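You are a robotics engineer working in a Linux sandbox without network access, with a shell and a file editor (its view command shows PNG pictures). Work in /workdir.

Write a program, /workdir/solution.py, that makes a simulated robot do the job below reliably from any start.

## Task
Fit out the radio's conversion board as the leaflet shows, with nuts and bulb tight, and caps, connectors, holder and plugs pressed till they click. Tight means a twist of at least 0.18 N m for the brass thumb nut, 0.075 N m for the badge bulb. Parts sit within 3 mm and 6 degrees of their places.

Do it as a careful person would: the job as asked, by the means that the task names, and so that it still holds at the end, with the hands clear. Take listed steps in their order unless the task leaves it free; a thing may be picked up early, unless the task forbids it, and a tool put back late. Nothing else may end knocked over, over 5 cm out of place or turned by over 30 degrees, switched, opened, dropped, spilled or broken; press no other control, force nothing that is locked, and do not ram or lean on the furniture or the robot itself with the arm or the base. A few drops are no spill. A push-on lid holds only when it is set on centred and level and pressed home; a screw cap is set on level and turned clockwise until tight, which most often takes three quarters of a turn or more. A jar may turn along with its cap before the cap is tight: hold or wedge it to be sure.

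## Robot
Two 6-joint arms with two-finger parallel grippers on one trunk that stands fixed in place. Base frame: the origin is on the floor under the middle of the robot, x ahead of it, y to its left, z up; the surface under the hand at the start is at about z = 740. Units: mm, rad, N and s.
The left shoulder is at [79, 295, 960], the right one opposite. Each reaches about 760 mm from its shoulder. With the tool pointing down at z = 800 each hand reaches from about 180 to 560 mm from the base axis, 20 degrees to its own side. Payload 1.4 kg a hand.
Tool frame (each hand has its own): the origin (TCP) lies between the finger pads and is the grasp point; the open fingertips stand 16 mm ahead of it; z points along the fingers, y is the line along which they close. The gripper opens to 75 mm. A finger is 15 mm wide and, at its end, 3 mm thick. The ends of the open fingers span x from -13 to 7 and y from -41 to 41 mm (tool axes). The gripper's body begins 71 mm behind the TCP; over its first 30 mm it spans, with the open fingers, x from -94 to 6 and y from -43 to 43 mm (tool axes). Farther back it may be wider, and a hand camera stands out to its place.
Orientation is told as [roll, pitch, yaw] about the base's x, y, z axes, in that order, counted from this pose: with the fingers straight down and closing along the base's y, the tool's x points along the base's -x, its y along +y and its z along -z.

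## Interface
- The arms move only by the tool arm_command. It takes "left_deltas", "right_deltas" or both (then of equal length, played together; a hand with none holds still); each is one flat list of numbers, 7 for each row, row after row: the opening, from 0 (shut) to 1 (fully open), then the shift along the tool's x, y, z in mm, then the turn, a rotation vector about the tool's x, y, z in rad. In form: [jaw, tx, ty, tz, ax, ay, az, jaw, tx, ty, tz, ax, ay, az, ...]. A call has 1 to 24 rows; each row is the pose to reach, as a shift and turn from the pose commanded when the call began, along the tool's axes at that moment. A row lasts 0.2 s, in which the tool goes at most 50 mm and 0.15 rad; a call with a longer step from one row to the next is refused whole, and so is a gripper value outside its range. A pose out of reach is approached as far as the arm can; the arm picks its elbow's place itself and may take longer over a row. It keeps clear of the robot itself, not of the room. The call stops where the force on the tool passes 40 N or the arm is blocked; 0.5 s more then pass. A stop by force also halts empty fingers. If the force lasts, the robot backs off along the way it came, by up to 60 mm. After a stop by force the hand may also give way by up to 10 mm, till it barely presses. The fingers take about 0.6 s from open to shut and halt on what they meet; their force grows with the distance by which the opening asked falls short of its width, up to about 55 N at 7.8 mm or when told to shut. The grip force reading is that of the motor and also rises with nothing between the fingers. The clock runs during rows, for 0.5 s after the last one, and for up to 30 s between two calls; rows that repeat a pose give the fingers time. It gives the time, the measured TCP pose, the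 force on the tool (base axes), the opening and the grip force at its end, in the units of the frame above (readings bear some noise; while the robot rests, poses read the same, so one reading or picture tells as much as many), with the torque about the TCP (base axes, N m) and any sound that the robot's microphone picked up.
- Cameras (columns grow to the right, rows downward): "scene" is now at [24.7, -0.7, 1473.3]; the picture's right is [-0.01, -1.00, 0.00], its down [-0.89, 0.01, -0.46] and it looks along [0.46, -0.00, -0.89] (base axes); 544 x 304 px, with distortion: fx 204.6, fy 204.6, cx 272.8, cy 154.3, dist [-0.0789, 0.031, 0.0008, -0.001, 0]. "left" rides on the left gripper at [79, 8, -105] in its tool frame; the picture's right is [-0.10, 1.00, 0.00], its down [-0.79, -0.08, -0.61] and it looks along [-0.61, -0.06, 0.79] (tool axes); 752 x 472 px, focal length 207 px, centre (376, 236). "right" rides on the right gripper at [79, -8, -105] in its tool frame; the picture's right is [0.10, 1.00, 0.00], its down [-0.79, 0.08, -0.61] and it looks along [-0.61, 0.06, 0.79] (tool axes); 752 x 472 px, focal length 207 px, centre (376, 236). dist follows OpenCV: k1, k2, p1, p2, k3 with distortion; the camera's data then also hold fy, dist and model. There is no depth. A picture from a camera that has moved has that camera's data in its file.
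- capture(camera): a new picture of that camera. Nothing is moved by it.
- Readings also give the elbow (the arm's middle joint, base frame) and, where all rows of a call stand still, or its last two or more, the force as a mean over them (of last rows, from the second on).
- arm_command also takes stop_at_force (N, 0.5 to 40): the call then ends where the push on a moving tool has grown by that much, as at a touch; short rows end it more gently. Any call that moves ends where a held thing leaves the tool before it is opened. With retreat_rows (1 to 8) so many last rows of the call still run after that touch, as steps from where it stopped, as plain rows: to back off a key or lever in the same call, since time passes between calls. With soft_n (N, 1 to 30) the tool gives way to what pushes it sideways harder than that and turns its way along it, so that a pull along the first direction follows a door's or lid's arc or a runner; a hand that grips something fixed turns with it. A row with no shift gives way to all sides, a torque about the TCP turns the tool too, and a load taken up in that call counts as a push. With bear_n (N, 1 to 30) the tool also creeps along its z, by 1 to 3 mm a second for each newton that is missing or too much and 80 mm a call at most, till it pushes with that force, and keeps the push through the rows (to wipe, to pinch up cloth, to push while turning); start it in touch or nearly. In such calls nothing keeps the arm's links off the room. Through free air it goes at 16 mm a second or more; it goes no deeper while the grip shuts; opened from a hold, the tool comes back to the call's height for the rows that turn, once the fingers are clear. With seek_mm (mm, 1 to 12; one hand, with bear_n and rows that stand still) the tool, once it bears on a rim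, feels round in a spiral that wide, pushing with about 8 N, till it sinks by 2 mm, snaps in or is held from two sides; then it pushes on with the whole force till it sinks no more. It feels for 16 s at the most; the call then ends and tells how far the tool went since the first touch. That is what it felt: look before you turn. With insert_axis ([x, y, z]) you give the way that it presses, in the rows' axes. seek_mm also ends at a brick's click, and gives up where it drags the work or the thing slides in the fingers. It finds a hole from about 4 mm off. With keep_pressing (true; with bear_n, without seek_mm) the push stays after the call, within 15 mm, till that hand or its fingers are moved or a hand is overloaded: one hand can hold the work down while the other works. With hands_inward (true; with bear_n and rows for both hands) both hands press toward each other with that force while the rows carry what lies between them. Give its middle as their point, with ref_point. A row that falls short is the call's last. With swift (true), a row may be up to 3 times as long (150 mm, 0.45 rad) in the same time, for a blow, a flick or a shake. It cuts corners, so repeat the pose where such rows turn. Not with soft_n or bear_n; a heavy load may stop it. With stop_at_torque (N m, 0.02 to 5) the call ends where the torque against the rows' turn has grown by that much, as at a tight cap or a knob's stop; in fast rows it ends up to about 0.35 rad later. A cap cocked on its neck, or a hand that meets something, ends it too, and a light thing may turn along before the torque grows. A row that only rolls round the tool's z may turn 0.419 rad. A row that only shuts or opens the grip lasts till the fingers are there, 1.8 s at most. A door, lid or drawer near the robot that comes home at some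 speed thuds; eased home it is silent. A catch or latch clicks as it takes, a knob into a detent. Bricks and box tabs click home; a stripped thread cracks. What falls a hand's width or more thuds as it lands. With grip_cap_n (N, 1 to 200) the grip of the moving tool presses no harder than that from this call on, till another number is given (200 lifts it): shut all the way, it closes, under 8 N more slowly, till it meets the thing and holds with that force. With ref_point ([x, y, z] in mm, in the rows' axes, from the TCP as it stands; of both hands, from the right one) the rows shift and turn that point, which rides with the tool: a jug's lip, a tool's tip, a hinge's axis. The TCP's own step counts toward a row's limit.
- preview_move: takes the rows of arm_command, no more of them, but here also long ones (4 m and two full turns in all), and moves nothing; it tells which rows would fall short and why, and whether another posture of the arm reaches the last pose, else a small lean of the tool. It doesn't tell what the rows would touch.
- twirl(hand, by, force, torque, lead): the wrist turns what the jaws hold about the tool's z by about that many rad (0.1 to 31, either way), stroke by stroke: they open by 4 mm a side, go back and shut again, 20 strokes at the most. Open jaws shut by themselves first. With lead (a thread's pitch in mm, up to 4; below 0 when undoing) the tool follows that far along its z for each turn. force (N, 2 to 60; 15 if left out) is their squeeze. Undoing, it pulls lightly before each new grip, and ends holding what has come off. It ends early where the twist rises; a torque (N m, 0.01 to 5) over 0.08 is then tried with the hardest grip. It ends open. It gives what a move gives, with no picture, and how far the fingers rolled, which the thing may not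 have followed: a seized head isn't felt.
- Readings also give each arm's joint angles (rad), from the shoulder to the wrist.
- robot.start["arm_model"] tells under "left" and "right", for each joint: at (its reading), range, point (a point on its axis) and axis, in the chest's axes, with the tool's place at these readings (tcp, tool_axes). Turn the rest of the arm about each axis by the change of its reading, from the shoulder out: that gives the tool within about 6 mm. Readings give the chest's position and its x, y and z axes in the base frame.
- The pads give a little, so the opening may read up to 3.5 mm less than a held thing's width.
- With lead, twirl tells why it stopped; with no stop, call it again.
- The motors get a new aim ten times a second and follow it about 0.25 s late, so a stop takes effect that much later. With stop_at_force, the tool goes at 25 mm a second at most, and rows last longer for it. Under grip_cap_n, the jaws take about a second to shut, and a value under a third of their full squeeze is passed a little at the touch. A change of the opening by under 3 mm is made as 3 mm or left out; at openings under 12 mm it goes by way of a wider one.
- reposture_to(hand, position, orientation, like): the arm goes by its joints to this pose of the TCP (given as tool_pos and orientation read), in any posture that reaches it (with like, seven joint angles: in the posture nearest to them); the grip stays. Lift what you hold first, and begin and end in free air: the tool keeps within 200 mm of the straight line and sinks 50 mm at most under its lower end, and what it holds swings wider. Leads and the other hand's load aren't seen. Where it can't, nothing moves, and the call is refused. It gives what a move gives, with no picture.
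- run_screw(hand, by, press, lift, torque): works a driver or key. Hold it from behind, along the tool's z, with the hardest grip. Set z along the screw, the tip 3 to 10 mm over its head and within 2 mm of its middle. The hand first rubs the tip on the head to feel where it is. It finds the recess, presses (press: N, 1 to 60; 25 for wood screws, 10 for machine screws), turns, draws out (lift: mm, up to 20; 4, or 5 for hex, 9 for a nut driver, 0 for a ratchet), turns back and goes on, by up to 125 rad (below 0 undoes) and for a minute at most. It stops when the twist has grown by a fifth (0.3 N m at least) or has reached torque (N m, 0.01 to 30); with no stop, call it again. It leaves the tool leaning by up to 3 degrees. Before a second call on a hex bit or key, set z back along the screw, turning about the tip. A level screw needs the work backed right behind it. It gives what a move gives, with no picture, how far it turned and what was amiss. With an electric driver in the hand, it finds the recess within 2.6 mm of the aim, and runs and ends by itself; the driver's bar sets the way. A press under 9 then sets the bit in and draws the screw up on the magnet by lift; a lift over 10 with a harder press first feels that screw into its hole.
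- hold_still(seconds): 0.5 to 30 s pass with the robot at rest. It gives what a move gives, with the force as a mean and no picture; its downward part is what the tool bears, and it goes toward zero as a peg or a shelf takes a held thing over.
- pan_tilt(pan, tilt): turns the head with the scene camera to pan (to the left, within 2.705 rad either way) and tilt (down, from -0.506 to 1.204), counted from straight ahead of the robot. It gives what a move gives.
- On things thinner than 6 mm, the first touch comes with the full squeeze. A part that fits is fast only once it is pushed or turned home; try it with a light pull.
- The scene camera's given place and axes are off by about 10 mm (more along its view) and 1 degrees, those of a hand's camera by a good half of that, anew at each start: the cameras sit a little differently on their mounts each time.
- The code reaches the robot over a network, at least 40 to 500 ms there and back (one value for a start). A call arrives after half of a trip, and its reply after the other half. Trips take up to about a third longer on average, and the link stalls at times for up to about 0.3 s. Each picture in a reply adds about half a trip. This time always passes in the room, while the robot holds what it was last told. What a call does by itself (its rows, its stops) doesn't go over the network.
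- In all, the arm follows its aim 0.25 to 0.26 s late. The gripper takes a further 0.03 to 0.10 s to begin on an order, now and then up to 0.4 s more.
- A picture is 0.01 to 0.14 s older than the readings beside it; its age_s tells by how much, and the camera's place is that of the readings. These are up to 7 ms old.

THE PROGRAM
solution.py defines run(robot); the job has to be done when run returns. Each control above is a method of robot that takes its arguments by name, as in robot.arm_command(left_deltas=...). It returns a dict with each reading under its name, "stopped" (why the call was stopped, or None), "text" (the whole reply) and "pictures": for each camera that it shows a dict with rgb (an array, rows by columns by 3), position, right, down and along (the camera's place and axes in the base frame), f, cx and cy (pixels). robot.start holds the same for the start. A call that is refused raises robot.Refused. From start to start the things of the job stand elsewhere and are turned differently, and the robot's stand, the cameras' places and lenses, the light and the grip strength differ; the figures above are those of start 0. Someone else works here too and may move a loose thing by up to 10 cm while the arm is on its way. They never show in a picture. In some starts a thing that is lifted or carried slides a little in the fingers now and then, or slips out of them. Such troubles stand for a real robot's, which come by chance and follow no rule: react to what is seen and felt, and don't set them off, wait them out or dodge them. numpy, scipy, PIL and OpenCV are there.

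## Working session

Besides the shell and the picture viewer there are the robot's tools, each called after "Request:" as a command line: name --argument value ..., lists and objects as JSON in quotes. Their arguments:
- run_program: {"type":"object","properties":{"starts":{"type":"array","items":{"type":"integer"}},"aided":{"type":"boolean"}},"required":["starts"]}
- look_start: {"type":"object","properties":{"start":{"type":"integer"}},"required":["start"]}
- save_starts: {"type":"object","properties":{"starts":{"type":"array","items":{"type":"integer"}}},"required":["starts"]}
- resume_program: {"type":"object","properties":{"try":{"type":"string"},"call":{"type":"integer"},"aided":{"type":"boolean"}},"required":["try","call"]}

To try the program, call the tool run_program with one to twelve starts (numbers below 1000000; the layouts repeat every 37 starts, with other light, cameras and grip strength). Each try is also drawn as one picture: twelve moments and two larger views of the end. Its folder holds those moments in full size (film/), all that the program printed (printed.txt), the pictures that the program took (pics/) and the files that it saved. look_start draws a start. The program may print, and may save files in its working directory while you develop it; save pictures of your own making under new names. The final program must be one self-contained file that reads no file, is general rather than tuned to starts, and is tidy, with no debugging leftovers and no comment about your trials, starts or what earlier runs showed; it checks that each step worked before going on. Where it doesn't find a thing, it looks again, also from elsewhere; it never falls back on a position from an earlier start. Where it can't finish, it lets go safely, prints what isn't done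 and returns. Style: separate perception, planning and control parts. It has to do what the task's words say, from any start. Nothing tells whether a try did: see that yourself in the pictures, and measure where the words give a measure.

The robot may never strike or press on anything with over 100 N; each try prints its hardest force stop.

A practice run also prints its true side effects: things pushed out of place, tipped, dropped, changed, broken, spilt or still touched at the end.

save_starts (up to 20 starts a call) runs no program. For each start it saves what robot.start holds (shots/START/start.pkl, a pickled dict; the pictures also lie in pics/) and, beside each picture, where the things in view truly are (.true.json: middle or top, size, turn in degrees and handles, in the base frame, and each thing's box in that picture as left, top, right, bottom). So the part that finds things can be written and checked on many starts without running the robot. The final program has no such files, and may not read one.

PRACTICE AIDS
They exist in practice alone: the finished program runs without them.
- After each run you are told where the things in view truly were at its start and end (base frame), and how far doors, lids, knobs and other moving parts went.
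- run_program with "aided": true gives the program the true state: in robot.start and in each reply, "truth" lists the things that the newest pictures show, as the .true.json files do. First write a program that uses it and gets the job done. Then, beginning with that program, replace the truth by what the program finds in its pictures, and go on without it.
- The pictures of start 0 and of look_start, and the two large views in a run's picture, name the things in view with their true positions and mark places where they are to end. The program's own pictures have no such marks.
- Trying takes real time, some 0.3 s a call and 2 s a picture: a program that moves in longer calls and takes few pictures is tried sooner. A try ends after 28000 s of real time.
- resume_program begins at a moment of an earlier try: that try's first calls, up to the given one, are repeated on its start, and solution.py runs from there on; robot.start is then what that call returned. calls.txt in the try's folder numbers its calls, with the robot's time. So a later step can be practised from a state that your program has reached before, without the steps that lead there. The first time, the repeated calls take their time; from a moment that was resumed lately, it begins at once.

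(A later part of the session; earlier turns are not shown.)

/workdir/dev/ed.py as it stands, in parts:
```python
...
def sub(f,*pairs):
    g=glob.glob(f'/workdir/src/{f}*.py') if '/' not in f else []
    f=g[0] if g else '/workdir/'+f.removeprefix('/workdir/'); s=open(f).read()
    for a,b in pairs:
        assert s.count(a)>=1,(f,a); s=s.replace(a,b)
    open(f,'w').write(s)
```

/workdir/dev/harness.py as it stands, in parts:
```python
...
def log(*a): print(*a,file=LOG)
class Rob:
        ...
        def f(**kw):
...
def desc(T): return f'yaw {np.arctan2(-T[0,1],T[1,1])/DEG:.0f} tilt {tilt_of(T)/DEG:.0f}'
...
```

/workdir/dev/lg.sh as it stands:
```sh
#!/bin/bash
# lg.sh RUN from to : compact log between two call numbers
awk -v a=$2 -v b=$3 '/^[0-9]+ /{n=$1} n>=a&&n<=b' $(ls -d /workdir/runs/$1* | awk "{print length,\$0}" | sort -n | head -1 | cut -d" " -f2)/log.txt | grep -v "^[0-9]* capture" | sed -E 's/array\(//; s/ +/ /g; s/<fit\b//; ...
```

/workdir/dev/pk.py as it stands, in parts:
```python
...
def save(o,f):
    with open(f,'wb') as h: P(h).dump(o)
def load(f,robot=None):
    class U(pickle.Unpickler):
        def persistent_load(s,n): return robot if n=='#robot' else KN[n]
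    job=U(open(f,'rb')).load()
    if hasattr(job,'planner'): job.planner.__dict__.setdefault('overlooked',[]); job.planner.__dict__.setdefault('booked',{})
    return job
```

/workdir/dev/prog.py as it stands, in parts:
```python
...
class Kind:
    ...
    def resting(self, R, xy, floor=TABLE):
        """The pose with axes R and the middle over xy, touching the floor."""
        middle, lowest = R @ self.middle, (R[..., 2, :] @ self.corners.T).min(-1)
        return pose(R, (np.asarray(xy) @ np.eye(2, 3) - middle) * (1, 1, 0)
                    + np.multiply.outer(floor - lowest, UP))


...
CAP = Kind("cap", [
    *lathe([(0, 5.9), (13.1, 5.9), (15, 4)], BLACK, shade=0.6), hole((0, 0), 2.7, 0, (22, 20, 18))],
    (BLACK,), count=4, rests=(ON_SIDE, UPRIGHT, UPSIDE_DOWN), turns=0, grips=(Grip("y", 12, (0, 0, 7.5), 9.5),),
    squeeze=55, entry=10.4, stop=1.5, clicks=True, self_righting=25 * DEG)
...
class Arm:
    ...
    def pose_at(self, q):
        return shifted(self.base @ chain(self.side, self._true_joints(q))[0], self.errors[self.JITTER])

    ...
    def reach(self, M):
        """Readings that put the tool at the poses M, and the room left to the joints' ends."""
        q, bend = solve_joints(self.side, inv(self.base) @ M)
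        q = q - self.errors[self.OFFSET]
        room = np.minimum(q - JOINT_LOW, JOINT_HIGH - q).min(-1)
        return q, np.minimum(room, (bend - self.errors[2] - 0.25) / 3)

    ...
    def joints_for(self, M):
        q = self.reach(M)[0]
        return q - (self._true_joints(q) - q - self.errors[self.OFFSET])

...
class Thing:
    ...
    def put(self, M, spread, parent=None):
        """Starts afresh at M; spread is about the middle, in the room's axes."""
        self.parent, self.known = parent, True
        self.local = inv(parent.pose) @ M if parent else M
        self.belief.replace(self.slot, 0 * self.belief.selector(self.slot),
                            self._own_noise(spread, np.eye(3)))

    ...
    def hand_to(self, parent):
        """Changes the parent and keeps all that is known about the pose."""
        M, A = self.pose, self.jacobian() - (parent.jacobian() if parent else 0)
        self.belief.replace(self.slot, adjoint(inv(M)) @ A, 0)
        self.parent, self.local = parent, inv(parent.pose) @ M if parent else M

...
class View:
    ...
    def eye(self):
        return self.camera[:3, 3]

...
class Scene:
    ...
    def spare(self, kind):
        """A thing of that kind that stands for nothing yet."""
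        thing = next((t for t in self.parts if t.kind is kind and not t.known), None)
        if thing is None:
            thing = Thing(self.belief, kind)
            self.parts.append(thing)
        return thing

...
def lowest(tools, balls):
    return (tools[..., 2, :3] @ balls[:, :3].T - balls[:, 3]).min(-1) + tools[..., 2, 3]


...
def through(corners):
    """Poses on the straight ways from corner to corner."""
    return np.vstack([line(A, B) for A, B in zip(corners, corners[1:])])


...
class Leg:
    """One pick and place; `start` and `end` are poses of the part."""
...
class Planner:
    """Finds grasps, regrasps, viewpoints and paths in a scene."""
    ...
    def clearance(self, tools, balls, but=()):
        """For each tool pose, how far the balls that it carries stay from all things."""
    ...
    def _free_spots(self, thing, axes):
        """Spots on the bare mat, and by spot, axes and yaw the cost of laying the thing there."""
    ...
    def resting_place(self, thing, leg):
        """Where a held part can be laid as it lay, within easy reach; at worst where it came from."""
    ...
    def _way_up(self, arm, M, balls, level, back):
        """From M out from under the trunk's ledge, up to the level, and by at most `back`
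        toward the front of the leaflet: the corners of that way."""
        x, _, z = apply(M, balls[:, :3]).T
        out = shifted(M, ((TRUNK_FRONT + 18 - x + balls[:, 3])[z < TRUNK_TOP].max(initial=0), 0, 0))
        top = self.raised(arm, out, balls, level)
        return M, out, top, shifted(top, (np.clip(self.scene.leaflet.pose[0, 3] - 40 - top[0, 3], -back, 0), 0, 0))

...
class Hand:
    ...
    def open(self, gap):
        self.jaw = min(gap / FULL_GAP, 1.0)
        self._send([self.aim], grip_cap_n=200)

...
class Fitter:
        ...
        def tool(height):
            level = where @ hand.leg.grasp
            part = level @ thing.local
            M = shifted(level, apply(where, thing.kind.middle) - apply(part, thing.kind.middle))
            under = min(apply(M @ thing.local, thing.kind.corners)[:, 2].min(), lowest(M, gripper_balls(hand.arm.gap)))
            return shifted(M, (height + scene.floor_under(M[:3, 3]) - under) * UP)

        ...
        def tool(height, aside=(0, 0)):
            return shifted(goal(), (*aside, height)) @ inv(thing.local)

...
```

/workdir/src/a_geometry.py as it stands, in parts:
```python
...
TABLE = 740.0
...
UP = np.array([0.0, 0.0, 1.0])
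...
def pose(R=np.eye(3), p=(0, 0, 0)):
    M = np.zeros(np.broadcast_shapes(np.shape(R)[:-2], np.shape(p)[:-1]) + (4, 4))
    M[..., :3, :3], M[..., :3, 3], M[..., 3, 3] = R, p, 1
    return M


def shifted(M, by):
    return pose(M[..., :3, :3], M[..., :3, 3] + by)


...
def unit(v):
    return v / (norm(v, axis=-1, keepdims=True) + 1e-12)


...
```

```bash
cd /workdir/dev; cat > c36.py <<'E'
from harness import *
class R: start=None; n=0
job=pk.load('/workdir/runs/046_start212/ck362.pkl',R()); sc=job.scene; pl=job.planner; pl.setbacks=[]
s=pickle.load(open('/workdir/runs/046_start212/st/387.pkl','rb')); arm=sc.arms['right']; arm.q=arm.joints_for(s['tool']); arm.gap=14.2
hand=job.fitter.hands[arm]; hand.jaw=0
print(sc.leaflet.pose[:3,3],sc.wall,desc(arm.pose),arm.pose[:3,3],arm.q)
held=[M for k,M,h in s['things'] if h][0]; print(held)
t=sc.spare(CAP); t.put(held,[1]*3+[.01]*3); t.hand_to(arm); hand.held=t
start=CAP.resting(np.eye(3),(669,-100)); leg=Leg(arm,start,inv(start)@shifted(arm.pose,-19*UP),38,15)
balls=hand.balls
W=pl.resting_place(t,leg); T=shifted(W@leg.grasp,20*UP); print(W[:3,3],desc(T),arm.reach(T))
ends=np.array([arm.pose,T]); print(pl.clearance(ends,balls))
tightest = min(pl.clearance(ends, balls).min(), 8) - 1
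for back, level in product((0, 180), TABLE + np.array([45, 75, 110, 150, 200, 260])):
    up, down = ways = np.array([pl._way_up(arm, M, balls, level, back) for M in ends])
    q0, q1 = (arm.joints_for(way[-1]) for way in ways)
    across = np.linspace(q0, q1, int(abs(q1 - q0).max() / 0.03) + 2)[1:]
    tools = np.array([arm.pose_at(q) for q in across])
    print(back,level,arm.reach(ways[:, 2:])[1].round(3).tolist(),up[2:,:3,3].round().tolist(),lowest(tools,balls).min().round(),pl.clearance(tools,balls).min().round(1),[pl.clearance(through(way[2:]), balls).min().round(1) for way in ways])
E
python c36.py; sed -n 1,135p ../src/a_geometry.py | grep -n "def within_reach" ; grep -n "def within_reach" -A14 ../src/*.py
```

```text
[551.84 141.28 740.01] 736.8436485324221 yaw 44 tilt 50 [ 662.65 -105.68  775.91] [ 0.21  1.21  0.97  0.25  1.11 -0.33]
[[  -0.12   -0.69    0.71  664.07]
 [  -0.      0.72    0.7  -109.56]
 [  -0.99    0.08   -0.09  765.32]
 [   0.      0.      0.      1.  ]]
[ 465.   -195.    740.05] yaw 29 tilt 50 (array([ 0.13,  0.53,  2.39, -0.54,  1.25, -0.19]), np.float64(0.6332476425771488))
[-0.54 20.  ]
0 785.0 [[0.156, 0.156], [0.631, 0.631]] [[663.0, -106.0, 803.0], [663.0, -106.0, 803.0]] 785.0 0.3 [np.float64(-0.5), np.float64(20.0)]
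0 815.0 [[0.144, 0.144], [0.623, 0.623]] [[663.0, -106.0, 833.0], [663.0, -106.0, 833.0]] 815.0 8.9 [np.float64(6.2), np.float64(20.0)]
0 850.0 [[0.121, 0.121], [0.607, 0.607]] [[663.0, -106.0, 868.0], [663.0, -106.0, 868.0]] 850.0 16.6 [np.float64(15.4), np.float64(20.0)]
0 890.0 [[0.075, 0.075], [0.581, 0.581]] [[663.0, -106.0, 908.0], [663.0, -106.0, 908.0]] 890.0 16.8 [np.float64(15.4), np.float64(20.0)]
0 940.0 [[0.031, 0.031], [0.538, 0.538]] [[653.0, -109.0, 958.0], [653.0, -109.0, 958.0]] 940.0 20.0 [np.float64(20.0), np.float64(20.0)]
0 1000.0 [[0.09, 0.09], [0.472, 0.472]] [[615.0, -121.0, 1018.0], [615.0, -121.0, 1018.0]] 1000.0 20.0 [np.float64(20.0), np.float64(20.0)]
180 785.0 [[0.156, 0.492], [0.631, 0.631]] [[663.0, -106.0, 803.0], [512.0, -106.0, 803.0]] 785.0 20.0 [np.float64(0.9), np.float64(20.0)]
180 815.0 [[0.144, 0.485], [0.623, 0.623]] [[663.0, -106.0, 833.0], [512.0, -106.0, 833.0]] 815.0 20.0 [np.float64(15.6), np.float64(20.0)]
180 850.0 [[0.121, 0.471], [0.607, 0.607]] [[663.0, -106.0, 868.0], [512.0, -106.0, 868.0]] 850.0 20.0 [np.float64(15.6), np.float64(20.0)]
180 890.0 [[0.075, 0.447], [0.581, 0.581]] [[663.0, -106.0, 908.0], [512.0, -106.0, 908.0]] 890.0 20.0 [np.float64(15.6), np.float64(20.0)]
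180 940.0 [[0.031, 0.408], [0.538, 0.538]] [[653.0, -109.0, 958.0], [512.0, -109.0, 958.0]] 940.0 20.0 [np.float64(20.0), np.float64(20.0)]
180 1000.0 [[0.09, 0.346], [0.472, 0.472]] [[615.0, -121.0, 1018.0], [512.0, -121.0, 1018.0]] 1000.0 20.0 [np.float64(20.0), np.float64(20.0)]
../src/c_belief.py:111:    def within_reach(self, M):
../src/c_belief.py-112-        """M, or the pose next to it on the same level that the arm can take."""
../src/c_belief.py-113-        inward = unit((shoulder(self.side) - M[:3, 3]) * (1, 1, 0))
../src/c_belief.py-114-        poses = shifted(M, np.outer((0, 10, 20, 35, 50, 70, -15, -30, -60), inward))
../src/c_belief.py-115-        return poses[np.minimum(self.reach(poses)[1], 0.01).argmax()]
../src/c_belief.py-116-
../src/c_belief.py-117-    def joints_for(self, M):
../src/c_belief.py-118-        q = self.reach(M)[0]
../src/c_belief.py-119-        return q - (self._true_joints(q) - q - self.errors[self.OFFSET])
../src/c_belief.py-120-
../src/c_belief.py-121-    def jacobian(self, camera=False):
../src/c_belief.py-122-        """The world twist of the tool, or of its camera, for each error of the belief."""
../src/c_belief.py-123-        _, points, axes = chain(self.side, self._true_joints(self.q))
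../src/c_belief.py-124-        joints = adjoint(self.base) @ np.c_[np.cross(points, axes), axes].T
../src/c_belief.py-125-        mount = adjoint(self.pose @ self.mount) * camera
```

```bash
cd /workdir; cat solution.py; cat dev/go.sh; cat build.sh; cat >> dev/harness.py <<'E'

_path=Planner.path
def path(pl,arm,target,balls):
    try: return _path(pl,arm,target,balls)
    except Trouble:
        n=len([f for f in os.listdir('.') if f.startswith('nopath')]); pk.save((pl,arm,target,balls),f'nopath{n}.pkl'); log('   NOPATH',n,desc(target),target[:3,3]); raise
Planner.path=path
E
cat dev/pk.py
```

```text
import sys; sys.path.insert(0,'/workdir/dev')
from harness import *
def run(robot):
    job,rob=resume(robot,'041_start212/ck179.pkl'); do(job,[5,6,7,8],False)
#!/bin/bash
# go.sh 'steps' [first]
cd /workdir && ./build.sh && printf "import sys; sys.path.insert(0,'/workdir/dev')\nfrom harness import *\ndef run(robot): do(Job(Rob(robot)), $1, ${2:-True})\n" > solution.py; cat solution.py | tail -1
#!/bin/bash
cd /workdir && cat src/?_*.py > dev/prog.py
import pickle,prog
KN={v.name:v for v in vars(prog).values() if isinstance(v,prog.Kind)}
class P(pickle.Pickler):
    def persistent_id(s,o): return o.name if isinstance(o,prog.Kind) else '#robot' if getattr(type(o),'IS_ROBOT',0) else None
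def save(o,f):
    with open(f,'wb') as h: P(h).dump(o)
def load(f,robot=None):
    class U(pickle.Unpickler):
        def persistent_load(s,n): return robot if n=='#robot' else KN[n]
    job=U(open(f,'rb')).load()
    if hasattr(job,'planner'): job.planner.__dict__.setdefault('overlooked',[]); job.planner.__dict__.setdefault('booked',{})
    return job
```

Request:
resume_program --try "041_start212" --call 179

```text
start 212: the program ran to its end; ended at 1043 s after 387 calls; force stops 0; side effects: none; picture: runs/047_start212/film.png
truly, at the start (base frame, mm): conversion board middle [389.0, 95.0, 778.0], turned -88.0 degrees; red amplifier module middle [415.0, -171.0, 751.0], turned -139.0 degrees; white spacer middle [478.0, -263.0, 747.0], turned 109.0 degrees; white spacer middle [526.0, -160.0, 747.0], turned 75.0 degrees; white spacer middle [307.0, -350.0, 747.0], turned 95.0 degrees; white spacer middle [188.0, -114.0, 747.0], turned 130.0 degrees; black power supply middle [468.0, 323.0, 756.0], turned -90.0 degrees; wooden clamp bar middle [402.0, 316.0, 746.0], turned -21.0 degrees; black post cap middle [196.0, 162.0, 746.0], turned -93.0 degrees; black post cap middle [255.0, -90.0, 746.0], turned 178.0 degrees; black post cap middle [235.0, -148.0, 746.0], turned -17.0 degrees; green terminal block middle [274.0, -212.0, 746.0], turned 68.0 degrees; green terminal block middle [217.0, -205.0, 746.0], turned -103.0 degrees; brass thumb nut middle [245.0, 306.0, 747.0], turned 52.0 degrees; brass thumb nut middle [212.0, 210.0, 747.0], turned 148.0 degrees; green lever connector middle [199.0, 356.0, 747.0], turned -163.0 degrees
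truly, at the end (base frame, mm): conversion board middle [389.0, 95.0, 778.0], turned -89.0 degrees; red amplifier module middle [344.0, 156.0, 780.0], turned -89.0 degrees; white spacer middle [310.0, 204.0, 762.0], turned 152.0 degrees; white spacer middle [313.0, 107.0, 762.0], turned 8.0 degrees; black power supply middle [468.0, 323.0, 756.0], turned -90.0 degrees; wooden clamp bar middle [402.0, 316.0, 746.0], turned -21.0 degrees; black post cap middle [310.0, 204.0, 778.0], turned -96.0 degrees; black post cap middle [313.0, 106.0, 778.0], turned -31.0 degrees; black post cap middle [374.0, 206.0, 778.0], turned -89.0 degrees; black post cap middle [377.0, 108.0, 778.0], turned 74.0 degrees; green terminal block middle [274.0, -212.0, 746.0], turned 68.0 degrees; green terminal block middle [217.0, -205.0, 746.0], turned -103.0 degrees; brass thumb nut middle [245.0, 306.0, 747.0], turned 52.0 degrees; brass thumb nut middle [212.0, 210.0, 747.0], turned 148.0 degrees; green lever connector middle [199.0, 356.0, 747.0], turned -163.0 degrees; green lever connector middle [297.0, 277.0, 747.0], turned 101.0 degrees
```

```bash
cd /workdir; ls runs/047_start212 | head -20; cat runs/047_start212/sum.txt; grep -n "NOPATH" runs/047_start212/log.txt
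```

```text
calls.txt
ck232.pkl
ck295.pkl
ck438.pkl
ck565.pkl
film
film.png
log.txt
nopath0.pkl
nopath1.pkl
pics
printed.txt
solution.py
st
sum.txt
fit 5 cap 179 [181: the cap is not where it was] l
fit 6 cap 232 l l
fit 7 cap 295 [297: the cap is not where it was] s H [315: the cap is not where it was] H [336: no free path] r s H l l
fit 8 cap 438 [444: the cap is not where it was] s m m m m m m [494: the cap does not go in] l ~ l l
cpu 67 calls 566 left []
283:   NOPATH 0 yaw 130 tilt 55 [ 669.88 -108.61  786.15]
286:   NOPATH 1 yaw 130 tilt 55 [ 669.88 -108.61  786.15]
```

```bash
cd /workdir; dev/lg.sh 047_start212 325 340 200; cd dev; cat > c37.py <<'E'
from harness import *
class R: start=None; n=0
pl,arm,T,balls=pk.load(sys.argv[1],R()); sc=pl.scene
print(sc.leaflet.pose[:3,3],sc.wall,desc(arm.pose),arm.pose[:3,3],arm.q,desc(T),T[:3,3],arm.reach(T))
ends=np.array([arm.pose,T]); print(pl.clearance(ends,balls))
tightest = min(pl.clearance(ends, balls).min(), 8) - 1
for back, level in product((0, 180), TABLE + np.array([45, 75, 110, 150, 200, 260])):
    up, down = ways = np.array([pl._way_up(arm, M, balls, level, back) for M in ends])
    q0, q1 = (arm.joints_for(way[-1]) for way in ways)
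    across = np.linspace(q0, q1, int(abs(q1 - q0).max() / 0.03) + 2)[1:]
    tools = np.array([arm.pose_at(q) for q in across])
    print(back,level,arm.reach(ways[:, 2:])[1].round(3).tolist(),up[2:,:3,3].round().tolist(),lowest(tools,balls).min().round(),pl.clearance(tools,balls).min().round(1),[pl.clearance(through(way[2:]), balls).min().round(1) for way in ways])
E
python c37.py ../runs/047_start212/nopath0.pkl
```

```text
325 635s r travel<pick<fetch 9 [656. -108.1 777.7] F [-0.1 -0.2 1.8]  gap 38.6 0.0
 fit board 297 0.91 1 [0.3 -0. 0.6 0. -0.1 -0.1]
 fit cap 70 0.95 1 [-0.6 -0.8 0.8 -0.1 -0.1 -1.8]
327 637s r glide<pick<fetch 3 [657.7 -111.5 762.1] F [-6. -1.7 2. ]  gap 38.6 0.1
328 638s r glide<pick<fetch 3 [658.4 -110.2 747.8] F [-8.6 -3.1 4.9]  gap 38.5 0.1
 fit board 209 0.91 1 [-0.6 0. 0.2 0. 0. 0.1]
 fit cap 70 0.78 1 [-0.3 -0.6 0.5 0.1 0. -0.4]
330 641s r settle<pick<fetch 4 [658.9 -109.5 747.2] F [-3.7 -1.4 3.9]  gap 38.5 0.1
331 642s r settle<pick<fetch 4 [658.7 -110.3 747.3] F [-4.7 -0.8 4.2]  gap 38.5 0.0
332 644s r settle<pick<fetch 4 [658.7 -110.3 747.1] F [-6.9 -2. 4.6]  gap 38.5 0.1
333 646s r settle<pick<fetch 4 [658.4 -111.7 747.3] F [0.3 0.1 3.7]  gap 38.4 0.1
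334 647s r close<pick<fetch 2 [659.7 -112.1 746.8] F [2.2 0.04 2.7 ]  gap 14.2 57.2
335 649s r glide<rise<pick 3 [656.1 -112.8 764.9] F [1.2 -0.3 -3. ]  gap 14.1 56.7
 fit cap 53 0.59 9 [-0.2 -2.3 1.2 -2.2 2.7 -28. ]
 fit cap 53 0.59 8 [-0.3 -2.4 1.2 -2.2 2.6 -27.7]
 fit cap 55 0.56 9 [0. -2.1 1.1 -3.2 2.5 -28.6]
 NOPATH 0 yaw 130 tilt 55 [669.88 -108.61 786.15]
 TROUBLE no free path
337 651s r glide<rise<recover 4 [655.1 -112.7 779.8] F [-2.5 -0.7 -0.5]  gap 14.1 57.2
 NOPATH 1 yaw 130 tilt 55 [669.88 -108.61 786.15]
338 652s r open<recover<do 1 [655.3 -112.9 780.1] F [0.1 -0.02 -1.52]  gap 21.1 0.1
339 654s r glide<recover<do 3 [654.7 -111.9 794.2] F [-0.9 -1. -2. ]  gap 21.1 0.0
340 658s r park<travel<_look_at 18 [277.8 -470. 1003.1] F [3.1 -2. 1.2]  gap 74.6 0.0
[551.78 138.89 739.99] 736.776271600869 yaw 44 tilt 50 [ 660.64 -109.12  774.5 ] [ 0.2   1.23  0.91  0.31  1.09 -0.34] yaw 130 tilt 55 [ 669.88 -108.61  786.15] (array([ 0.16,  1.55,  0.24,  2.06,  0.81, -2.41]), np.float64(-0.714687720329942))
[  0.52 -55.19]
0 785.0 [[0.136, 0.136], [-0.57, -0.57]] [[661.0, -109.0, 802.0], [661.0, -109.0, 802.0]] 742.0 -0.4 [np.float64(0.5), np.float64(-26.6)]
0 815.0 [[0.124, 0.124], [-0.61, -0.61]] [[661.0, -109.0, 832.0], [661.0, -109.0, 832.0]] 768.0 5.1 [np.float64(4.8), np.float64(-35.2)]
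0 850.0 [[0.097, 0.097], [-0.66, -0.66]] [[661.0, -109.0, 867.0], [661.0, -109.0, 867.0]] 799.0 16.6 [np.float64(15.8), np.float64(-35.2)]
0 890.0 [[0.044, 0.044], [-0.71, -0.71]] [[661.0, -109.0, 907.0], [661.0, -109.0, 907.0]] 831.0 16.8 [np.float64(15.8), np.float64(-43.7)]
0 940.0 [[0.059, 0.059], [-0.773, -0.773]] [[642.0, -115.0, 957.0], [642.0, -115.0, 957.0]] 871.0 20.0 [np.float64(20.0), np.float64(-49.5)]
0 1000.0 [[0.062, 0.062], [-0.849, -0.849]] [[613.0, -124.0, 1017.0], [613.0, -124.0, 1017.0]] 917.0 20.0 [np.float64(20.0), np.float64(-49.5)]
180 785.0 [[0.136, 0.48], [-0.57, -0.56]] [[661.0, -109.0, 802.0], [512.0, -109.0, 802.0]] 746.0 20.0 [np.float64(0.8), np.float64(-19.9)]
180 815.0 [[0.124, 0.473], [-0.61, -0.607]] [[661.0, -109.0, 832.0], [512.0, -109.0, 832.0]] 780.0 20.0 [np.float64(14.8), np.float64(-28.4)]
180 850.0 [[0.097, 0.459], [-0.66, -0.668]] [[661.0, -109.0, 867.0], [512.0, -109.0, 867.0]] 817.0 20.0 [np.float64(16.0), np.float64(-28.4)]
180 890.0 [[0.044, 0.435], [-0.71, -0.729]] [[661.0, -109.0, 907.0], [512.0, -109.0, 907.0]] 858.0 20.0 [np.float64(16.0), np.float64(-36.8)]
180 940.0 [[0.059, 0.396], [-0.773, -0.807]] [[642.0, -115.0, 957.0], [512.0, -115.0, 957.0]] 905.0 20.0 [np.float64(20.0), np.float64(-42.6)]
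180 1000.0 [[0.062, 0.332], [-0.849, -0.899]] [[613.0, -124.0, 1017.0], [512.0, -124.0, 1017.0]] 956.0 20.0 [np.float64(20.0), np.float64(-42.6)]
```

```bash
cd /workdir/dev; python - <<'E'
import ed
ed.sub('f_p',('''        axis, closing = M[:3, "xy".index(grip.axis)], tool[:3, 1]
''','''        axis, closing = M[:3, "xy".index(grip.axis)], tool[:3, 1]
        if not kind.turns and abs(M[2, 2]) > 0.7:
            axis = unit(closing * (1, 1, 0))
'''),
('''        """Where a held part can be laid as it lay, within easy reach; at worst where it came from."""
        start, arm = leg.start, leg.arm
        spots, crowding = self._free_spots(thing, start[None, :3, :3])
        ends = thing.kind.resting(rot("z", YAWS) @ start[:3, :3], spots[:, None]).reshape(-1, 4, 4)
''','''        """Where a held part can be laid within easy reach: as it lay, or else as it is held.
        At worst it goes back where it came from."""
        start, arm, axes = leg.start, leg.arm, np.array([leg.start, thing.pose])[:, :3, :3]
        spots, crowding = self._free_spots(thing, axes)
        crowding[:, 1] += 5
        ends = thing.kind.resting(rot("z", YAWS) @ axes[:, None], spots[:, None, None]).reshape(-1, 4, 4)
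'''))
E
grep -n "def resting" -A10 ../src/b_models.py; cd ..; dev/lg.sh 047_start212 438 500 170 | grep -v "fit board\|fit ampl" | head -90
```

```text
251:    def resting(self, R, xy, floor=TABLE):
252-        """The pose with axes R and the middle over xy, touching the floor."""
253-        middle, lowest = R @ self.middle, (R[..., 2, :] @ self.corners.T).min(-1)
254-        return pose(R, (np.asarray(xy) @ np.eye(2, 3) - middle) * (1, 1, 0)
255-                    + np.multiply.outer(floor - lowest, UP))
256-
257-
258-BOARD_TOP, POST_TOP, STUD_TOP, PCB = 15.0, 41.0, 75.0, 1.6
259-AMP_AT, TRAY_AT, SEAT_AT = np.array([-62.65, -44.9]), np.array([-58.5, 52.5]), (86, 50.5)
260-CLIPS_AT, STUDS_AT = [(44, -52), (100, -52)], [TRAY_AT + (0, y) for y in (34, -34)]
261-AMP_HOLES = [(x, y) for y in (32, -32) for x in (-49, 49)]
 fit cap 63 0.71 2 [1.4 -0.3 0.3 -0.1 -0.4 -0. ]
 RESTS [0.21 -1.31 -0.23 -0.13 -0.02 -0. ] 
CHECKPOINT 438
STEP fit 8 cap
439 839s l travel<_look_at<observe 18 [225.4 79.4 796.1] F [0.1 0.2 1.7]  gap 74.9 0.0
441 842s l travel<_look_at<observe 2 [225. 78.9 809. ] F [-0.1 -1.4 -1.8]  gap 74.9 0.1
 LEG cap [186. 91. 748.] left yaw 15 tilt -20 -> yaw -148 tilt -20 final lean -0.00 width 12
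443 847s l travel<pick<fetch 12 [181.5 92.8 791. ] F [1.6 0.5 0.4]  gap 25.7 0.1
 fit cap 63 0.00 0 [0.1 -0. -0.2 0. -0. -0. ]
 fit cap 63 0.00 9 [-5.6 7.4 1.8 0.1 0. 0.1]
 fit cap 56 0.01 13 [0. 7.5 2.2 -28.2 1.3 5.9]
 TROUBLE the cap is not where it was
445 850s l open<recover<do 1 [181.3 92.8 791. ] F [1.15 -0.26 -0.28]  gap 32.7 0.0
446 851s l glide<recover<do 3 [180.9 93.4 806.9] F [0.5 0.8 -2.3]  gap 32.7 0.0
447 854s l travel<_look_at<observe 12 [367.5 52.2 821.7] F [2.7 -1.9 -0.8]  gap 75.0 0.1
449 857s l travel<_look_at<observe 5 [242.7 56.2 806.5] F [-3.1 3.4 1.4]  gap 75.0 0.2
451 860s l travel<_look_at<observe 5 [242.7 53. 825.2] F [1.7 -2. -1.6]  gap 75.0 0.1
 LEG cap [187. 91. 748.] left yaw -28 tilt -20 -> yaw -148 tilt -20 final lean -0.00 width 12
453 865s l travel<pick<fetch 11 [190.3 88. 792. ] F [0.7 -0.9 0.4]  gap 25.9 0.1 left hand out of reach approached as far as the arm can: row 11 (row 11: the arm would me
 fit cap 62 0.72 3 [1.2 -0.7 -6. -0.2 -0.2 -0.4]
455 867s l glide<pick<fetch 2 [184.8 87.5 780.4] F [0.1 -0.1 1.5]  gap 25.9 0.2
456 868s l glide<pick<fetch 3 [183.7 86.7 763.5] F [-1.3 3.4 2.2]  gap 25.9 0.0
 fit cap 76 0.01 0 [-0. -0.1 -0.1 -0. 0. -0. ]
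458 871s l settle<pick<fetch 4 [183.9 88.3 764. ] F [-3.4 2.4 1.5]  gap 25.9 0.0
459 872s l close<pick<fetch 2 [184. 87.5 763.8] F [-1.69 2.09 1.53]  gap 10.2 56.6
460 874s l glide<rise<pick 3 [184.5 88.1 786.9] F [1.8 -1.5 -3.7]  gap 10.2 57.5
 fit cap 64 0.18 1 [-1.3 0.7 6.3 0.3 -0.1 0. ]
 fit cap 63 0.23 1 [-1.5 0.7 6.8 0.2 0. 0. ]
 fit cap 63 0.25 1 [-1.6 0.8 7.2 0.2 0. 0. ]
462 878s l travel<come_over 12 [249.4 123.5 900.6] F [0.6 -1.5 -0.8]  gap 10.2 56.8
463 881s l travel<come_over 11 [308.4 105.1 849.9] F [0.1 0.4 1.7]  gap 10.2 57.1
 fit cap 63 0.49 0 [1.2 0.6 5.2 0.3 0.1 -0. ]
 fit cap 45 0.49 21 [-9. -2.4 -28.8 -0.1 -0.3 0. ]
 fit cap 44 0.67 10 [-3.4 -1.7 -14.1 8.6 -14.4 -0.1]
465 883s l glide<come_over 4 [309. 103. 816.2] F [-1. -0.1 2.7]  gap 10.2 56.8
 at [-0. 0.6 22.6 -0.1 0.4 0. ]
 fit cap 55 0.63 1 [1. 0.5 4.5 0.5 -0.4 0. ]
 fit cap 61 0.62 1 [1. 0.5 4.2 0.7 -0.6 -0. ]
 fit cap 44 0.73 10 [-3.4 -1.7 -13.9 8.9 -14.5 -0. ]
 seen [-0.1 0.6 23.1 -0.2 0.2 0. ] slid [0.8 0.8 0.1] sd [0.2 0.2] 
467 885s l glide 3 [309.1 102.7 805.8] F [1.2 -0.4 2.2]  gap 10.2 57.2
 at [0.1 0.4 12.5 0.1 -0.1 0. ]
 fit cap 54 0.69 1 [0.9 0.4 3.9 0.6 -0.4 -0. ]
 seen [0.2 0.4 12.8 0.1 -0.3 0. ] slid [0.8 0.8 0.3] sd [0.2 0.2] 
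469 888s l glide 4 [313.7 104.6 801.3] F [-4.7 -0.5 11. ]  gap 10.2 56.4
 at [6. -0.2 9.6 0.3 -2.3 0. ]
 MISSED [-0.04 0.44] next [0. -0.5]
470 889s l glide 4 [312.4 103.7 810.1] F [0. -1. -2.2]  gap 10.2 57.3
 at [2.4 -1. 17. -0.1 -0.9 0. ]
471 891s l glide 2 [312.1 103.3 807.4] F [0.2 0. 1.6]  gap 10.2 56.7
 at [2.3 -1. 14.2 0. -0.9 -0. ]
 fit cap 54 0.67 1 [0.8 0.4 4. 0.5 -0.5 0. ]
 fit cap 48 0.71 0 [0.9 0.4 4.5 0.3 -0.5 0. ]
 fit cap 48 0.76 0 [0.6 0.3 3.2 1. -1.6 -0. ]
 seen [2.7 -0.8 14.6 0. -1. 0. ] slid [0.9 0.8 0.4] sd [0.2 0.2] 
473 893s l settle 4 [308.8 104.2 806.3] F [-1.6 2.5 0.6]  gap 10.2 57.0
 at [-0.1 1.6 13.3 -0.1 -0.1 0. ]
474 895s l settle 4 [310.6 101.5 807.7] F [0.1 0.3 1.8]  gap 10.2 57.4
 at [-0.4 -1.8 14.6 0.1 0.1 -0. ]
475 897s l settle 4 [310.4 102.5 806.7] F [-1.4 -0.3 2.1]  gap 10.2 57.1
 at [-0.1 -0.9 13.6 0.1 0.1 0. ]
476 898s l glide 4 [312.7 104.2 801.1] F [-4.8 0.8 12.6]  gap 10.2 56.7
 at [5. 0. 9.8 -0.1 -2.2 -0. ]
 MISSED [0.41 -0.78] next [-0.5 0. ]
477 900s l glide 4 [310. 103.1 809. ] F [1. -0.3 -2.3]  gap 10.2 57.1
 at [-0. -0.2 15.9 -0.2 -0.4 0. ]
478 901s l glide 2 [310.3 102.6 806.6] F [-2.2 2.9 1.1]  gap 10.2 57.4
 at [-0. -0.8 13.5 -0.2 -0.3 0. ]
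 fit cap 54 0.52 0 [0.9 0.4 4.1 0.6 -0.2 0. ]
 fit cap 55 0.57 1 [0.8 0.4 3.6 0.7 -0.4 0. ]
 fit cap 45 0.69 10 [-3.5 -1.8 -14.3 8.3 -14.1 -0.1]
 seen [-0.3 -1. 14. -0.2 -0.4 0. ] slid [0.9 0.7 0.5] sd [0.1 0.2] 
480 904s l settle 4 [308.6 103.9 806.1] F [-0.3 -0.2 1.7]  gap 10.2 57.1
 at [-1.2 1. 13.3 -0.1 -0. 0. ]
481 905s l glide 4 [312.8 105. 801.3] F [-4.7 -1.2 11.6]  gap 10.2 57.1
 at [3.8 -0.1 10.1 0.1 -1.7 0. ]
 MISSED [-1.52 0.19] next [1. 0.5]
482 907s l glide 4 [312.6 103.4 807.9] F [-0.9 -0.1 -1.3]  gap 10.2 57.2
 at [2. -1.5 15. -0. -0.2 0. ]
483 908s l glide 2 [311.4 102.7 805.5] F [-0.9 0.6 1.5]  gap 10.2 57.2
 at [1.7 -1.1 12.6 0.1 -0.1 -0. ]
 fit cap 57 0.59 0 [1. 0.5 4.5 0.3 -0.2 -0. ]
 fit cap 61 0.59 0 [1. 0.5 4.4 0.4 -0.3 -0. ]
 fit cap 47 0.66 10 [-3.5 -1.7 -14.3 8.8 -14.7 -0.2]
 seen [1.7 -0.8 12.8 0.1 -0.2 -0. ] slid [0.9 0.7 0.6] sd [0.1 0.2] 
485 911s l glide 4 [313.3 104.1 801.4] F [-3.9 -1.6 11.9]  gap 10.2 56.7
 at [4.9 -0.5 10.2 0.2 -1.8 -0. ]
 MISSED [1.86 0.19] next [0. 1.5]
486 912s l glide 4 [310.1 105.2 808.9] F [-0.4 -0.1 -2.1]  gap 10.2 57.3
 at [0.7 1.4 16. -0. -0.3 -0. ]
```

```bash
cd /workdir; ./build.sh; cd dev; python c36.py | head -8; cd ..; cp -r src src_048; cat src/?_*.py > solution.py; python -c "import solution"; wc solution.py; sed -n 1,30p solution.py
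```

```text
[551.84 141.28 740.01] 736.8436485324221 yaw 44 tilt 50 [ 662.65 -105.68  775.91] [ 0.21  1.21  0.97  0.25  1.11 -0.33]
[[  -0.12   -0.69    0.71  664.07]
 [  -0.      0.72    0.7  -109.56]
 [  -0.99    0.08   -0.09  765.32]
 [   0.      0.      0.      1.  ]]
[ 465.   -195.    740.05] yaw 29 tilt 50 (array([ 0.13,  0.53,  2.39, -0.54,  1.25, -0.19]), np.float64(0.6332476425771488))
[-0.54 20.  ]
0 785.0 [[0.156, 0.156], [0.631, 0.631]] [[663.0, -106.0, 803.0], [663.0, -106.0, 803.0]] 785.0 0.3 [np.float64(-0.5), np.float64(20.0)]
  2833  17499 141348 solution.py
"""Fits out the radio's conversion board in the order of its leaflet.

Geometry and models   poses, the arms' kinematics, shapes of the gripper and the parts
Perception            one Kalman filter over arms and things, fed by model edges in pictures
Planning              grasps, regrasps on the mat, viewpoints and free paths
Control               moving, gripping, setting in, pressing and screwing
Job                   the leaflet's steps, each checked before the next

Units are mm, rad and N. A pose is a 4 x 4 matrix, a twist is (shift, rotation vector).
"""
import re
from contextlib import suppress
from dataclasses import dataclass
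from functools import cache, reduce
from itertools import count, product

import cv2
import numpy as np
from numpy.linalg import inv, norm
from scipy import ndimage
from scipy.spatial import ConvexHull
from scipy.spatial.transform import Rotation

# ======================================================================================
# Geometry
# ======================================================================================

TABLE = 740.0
DEG = np.pi / 180
UP = np.array([0.0, 0.0, 1.0])
```

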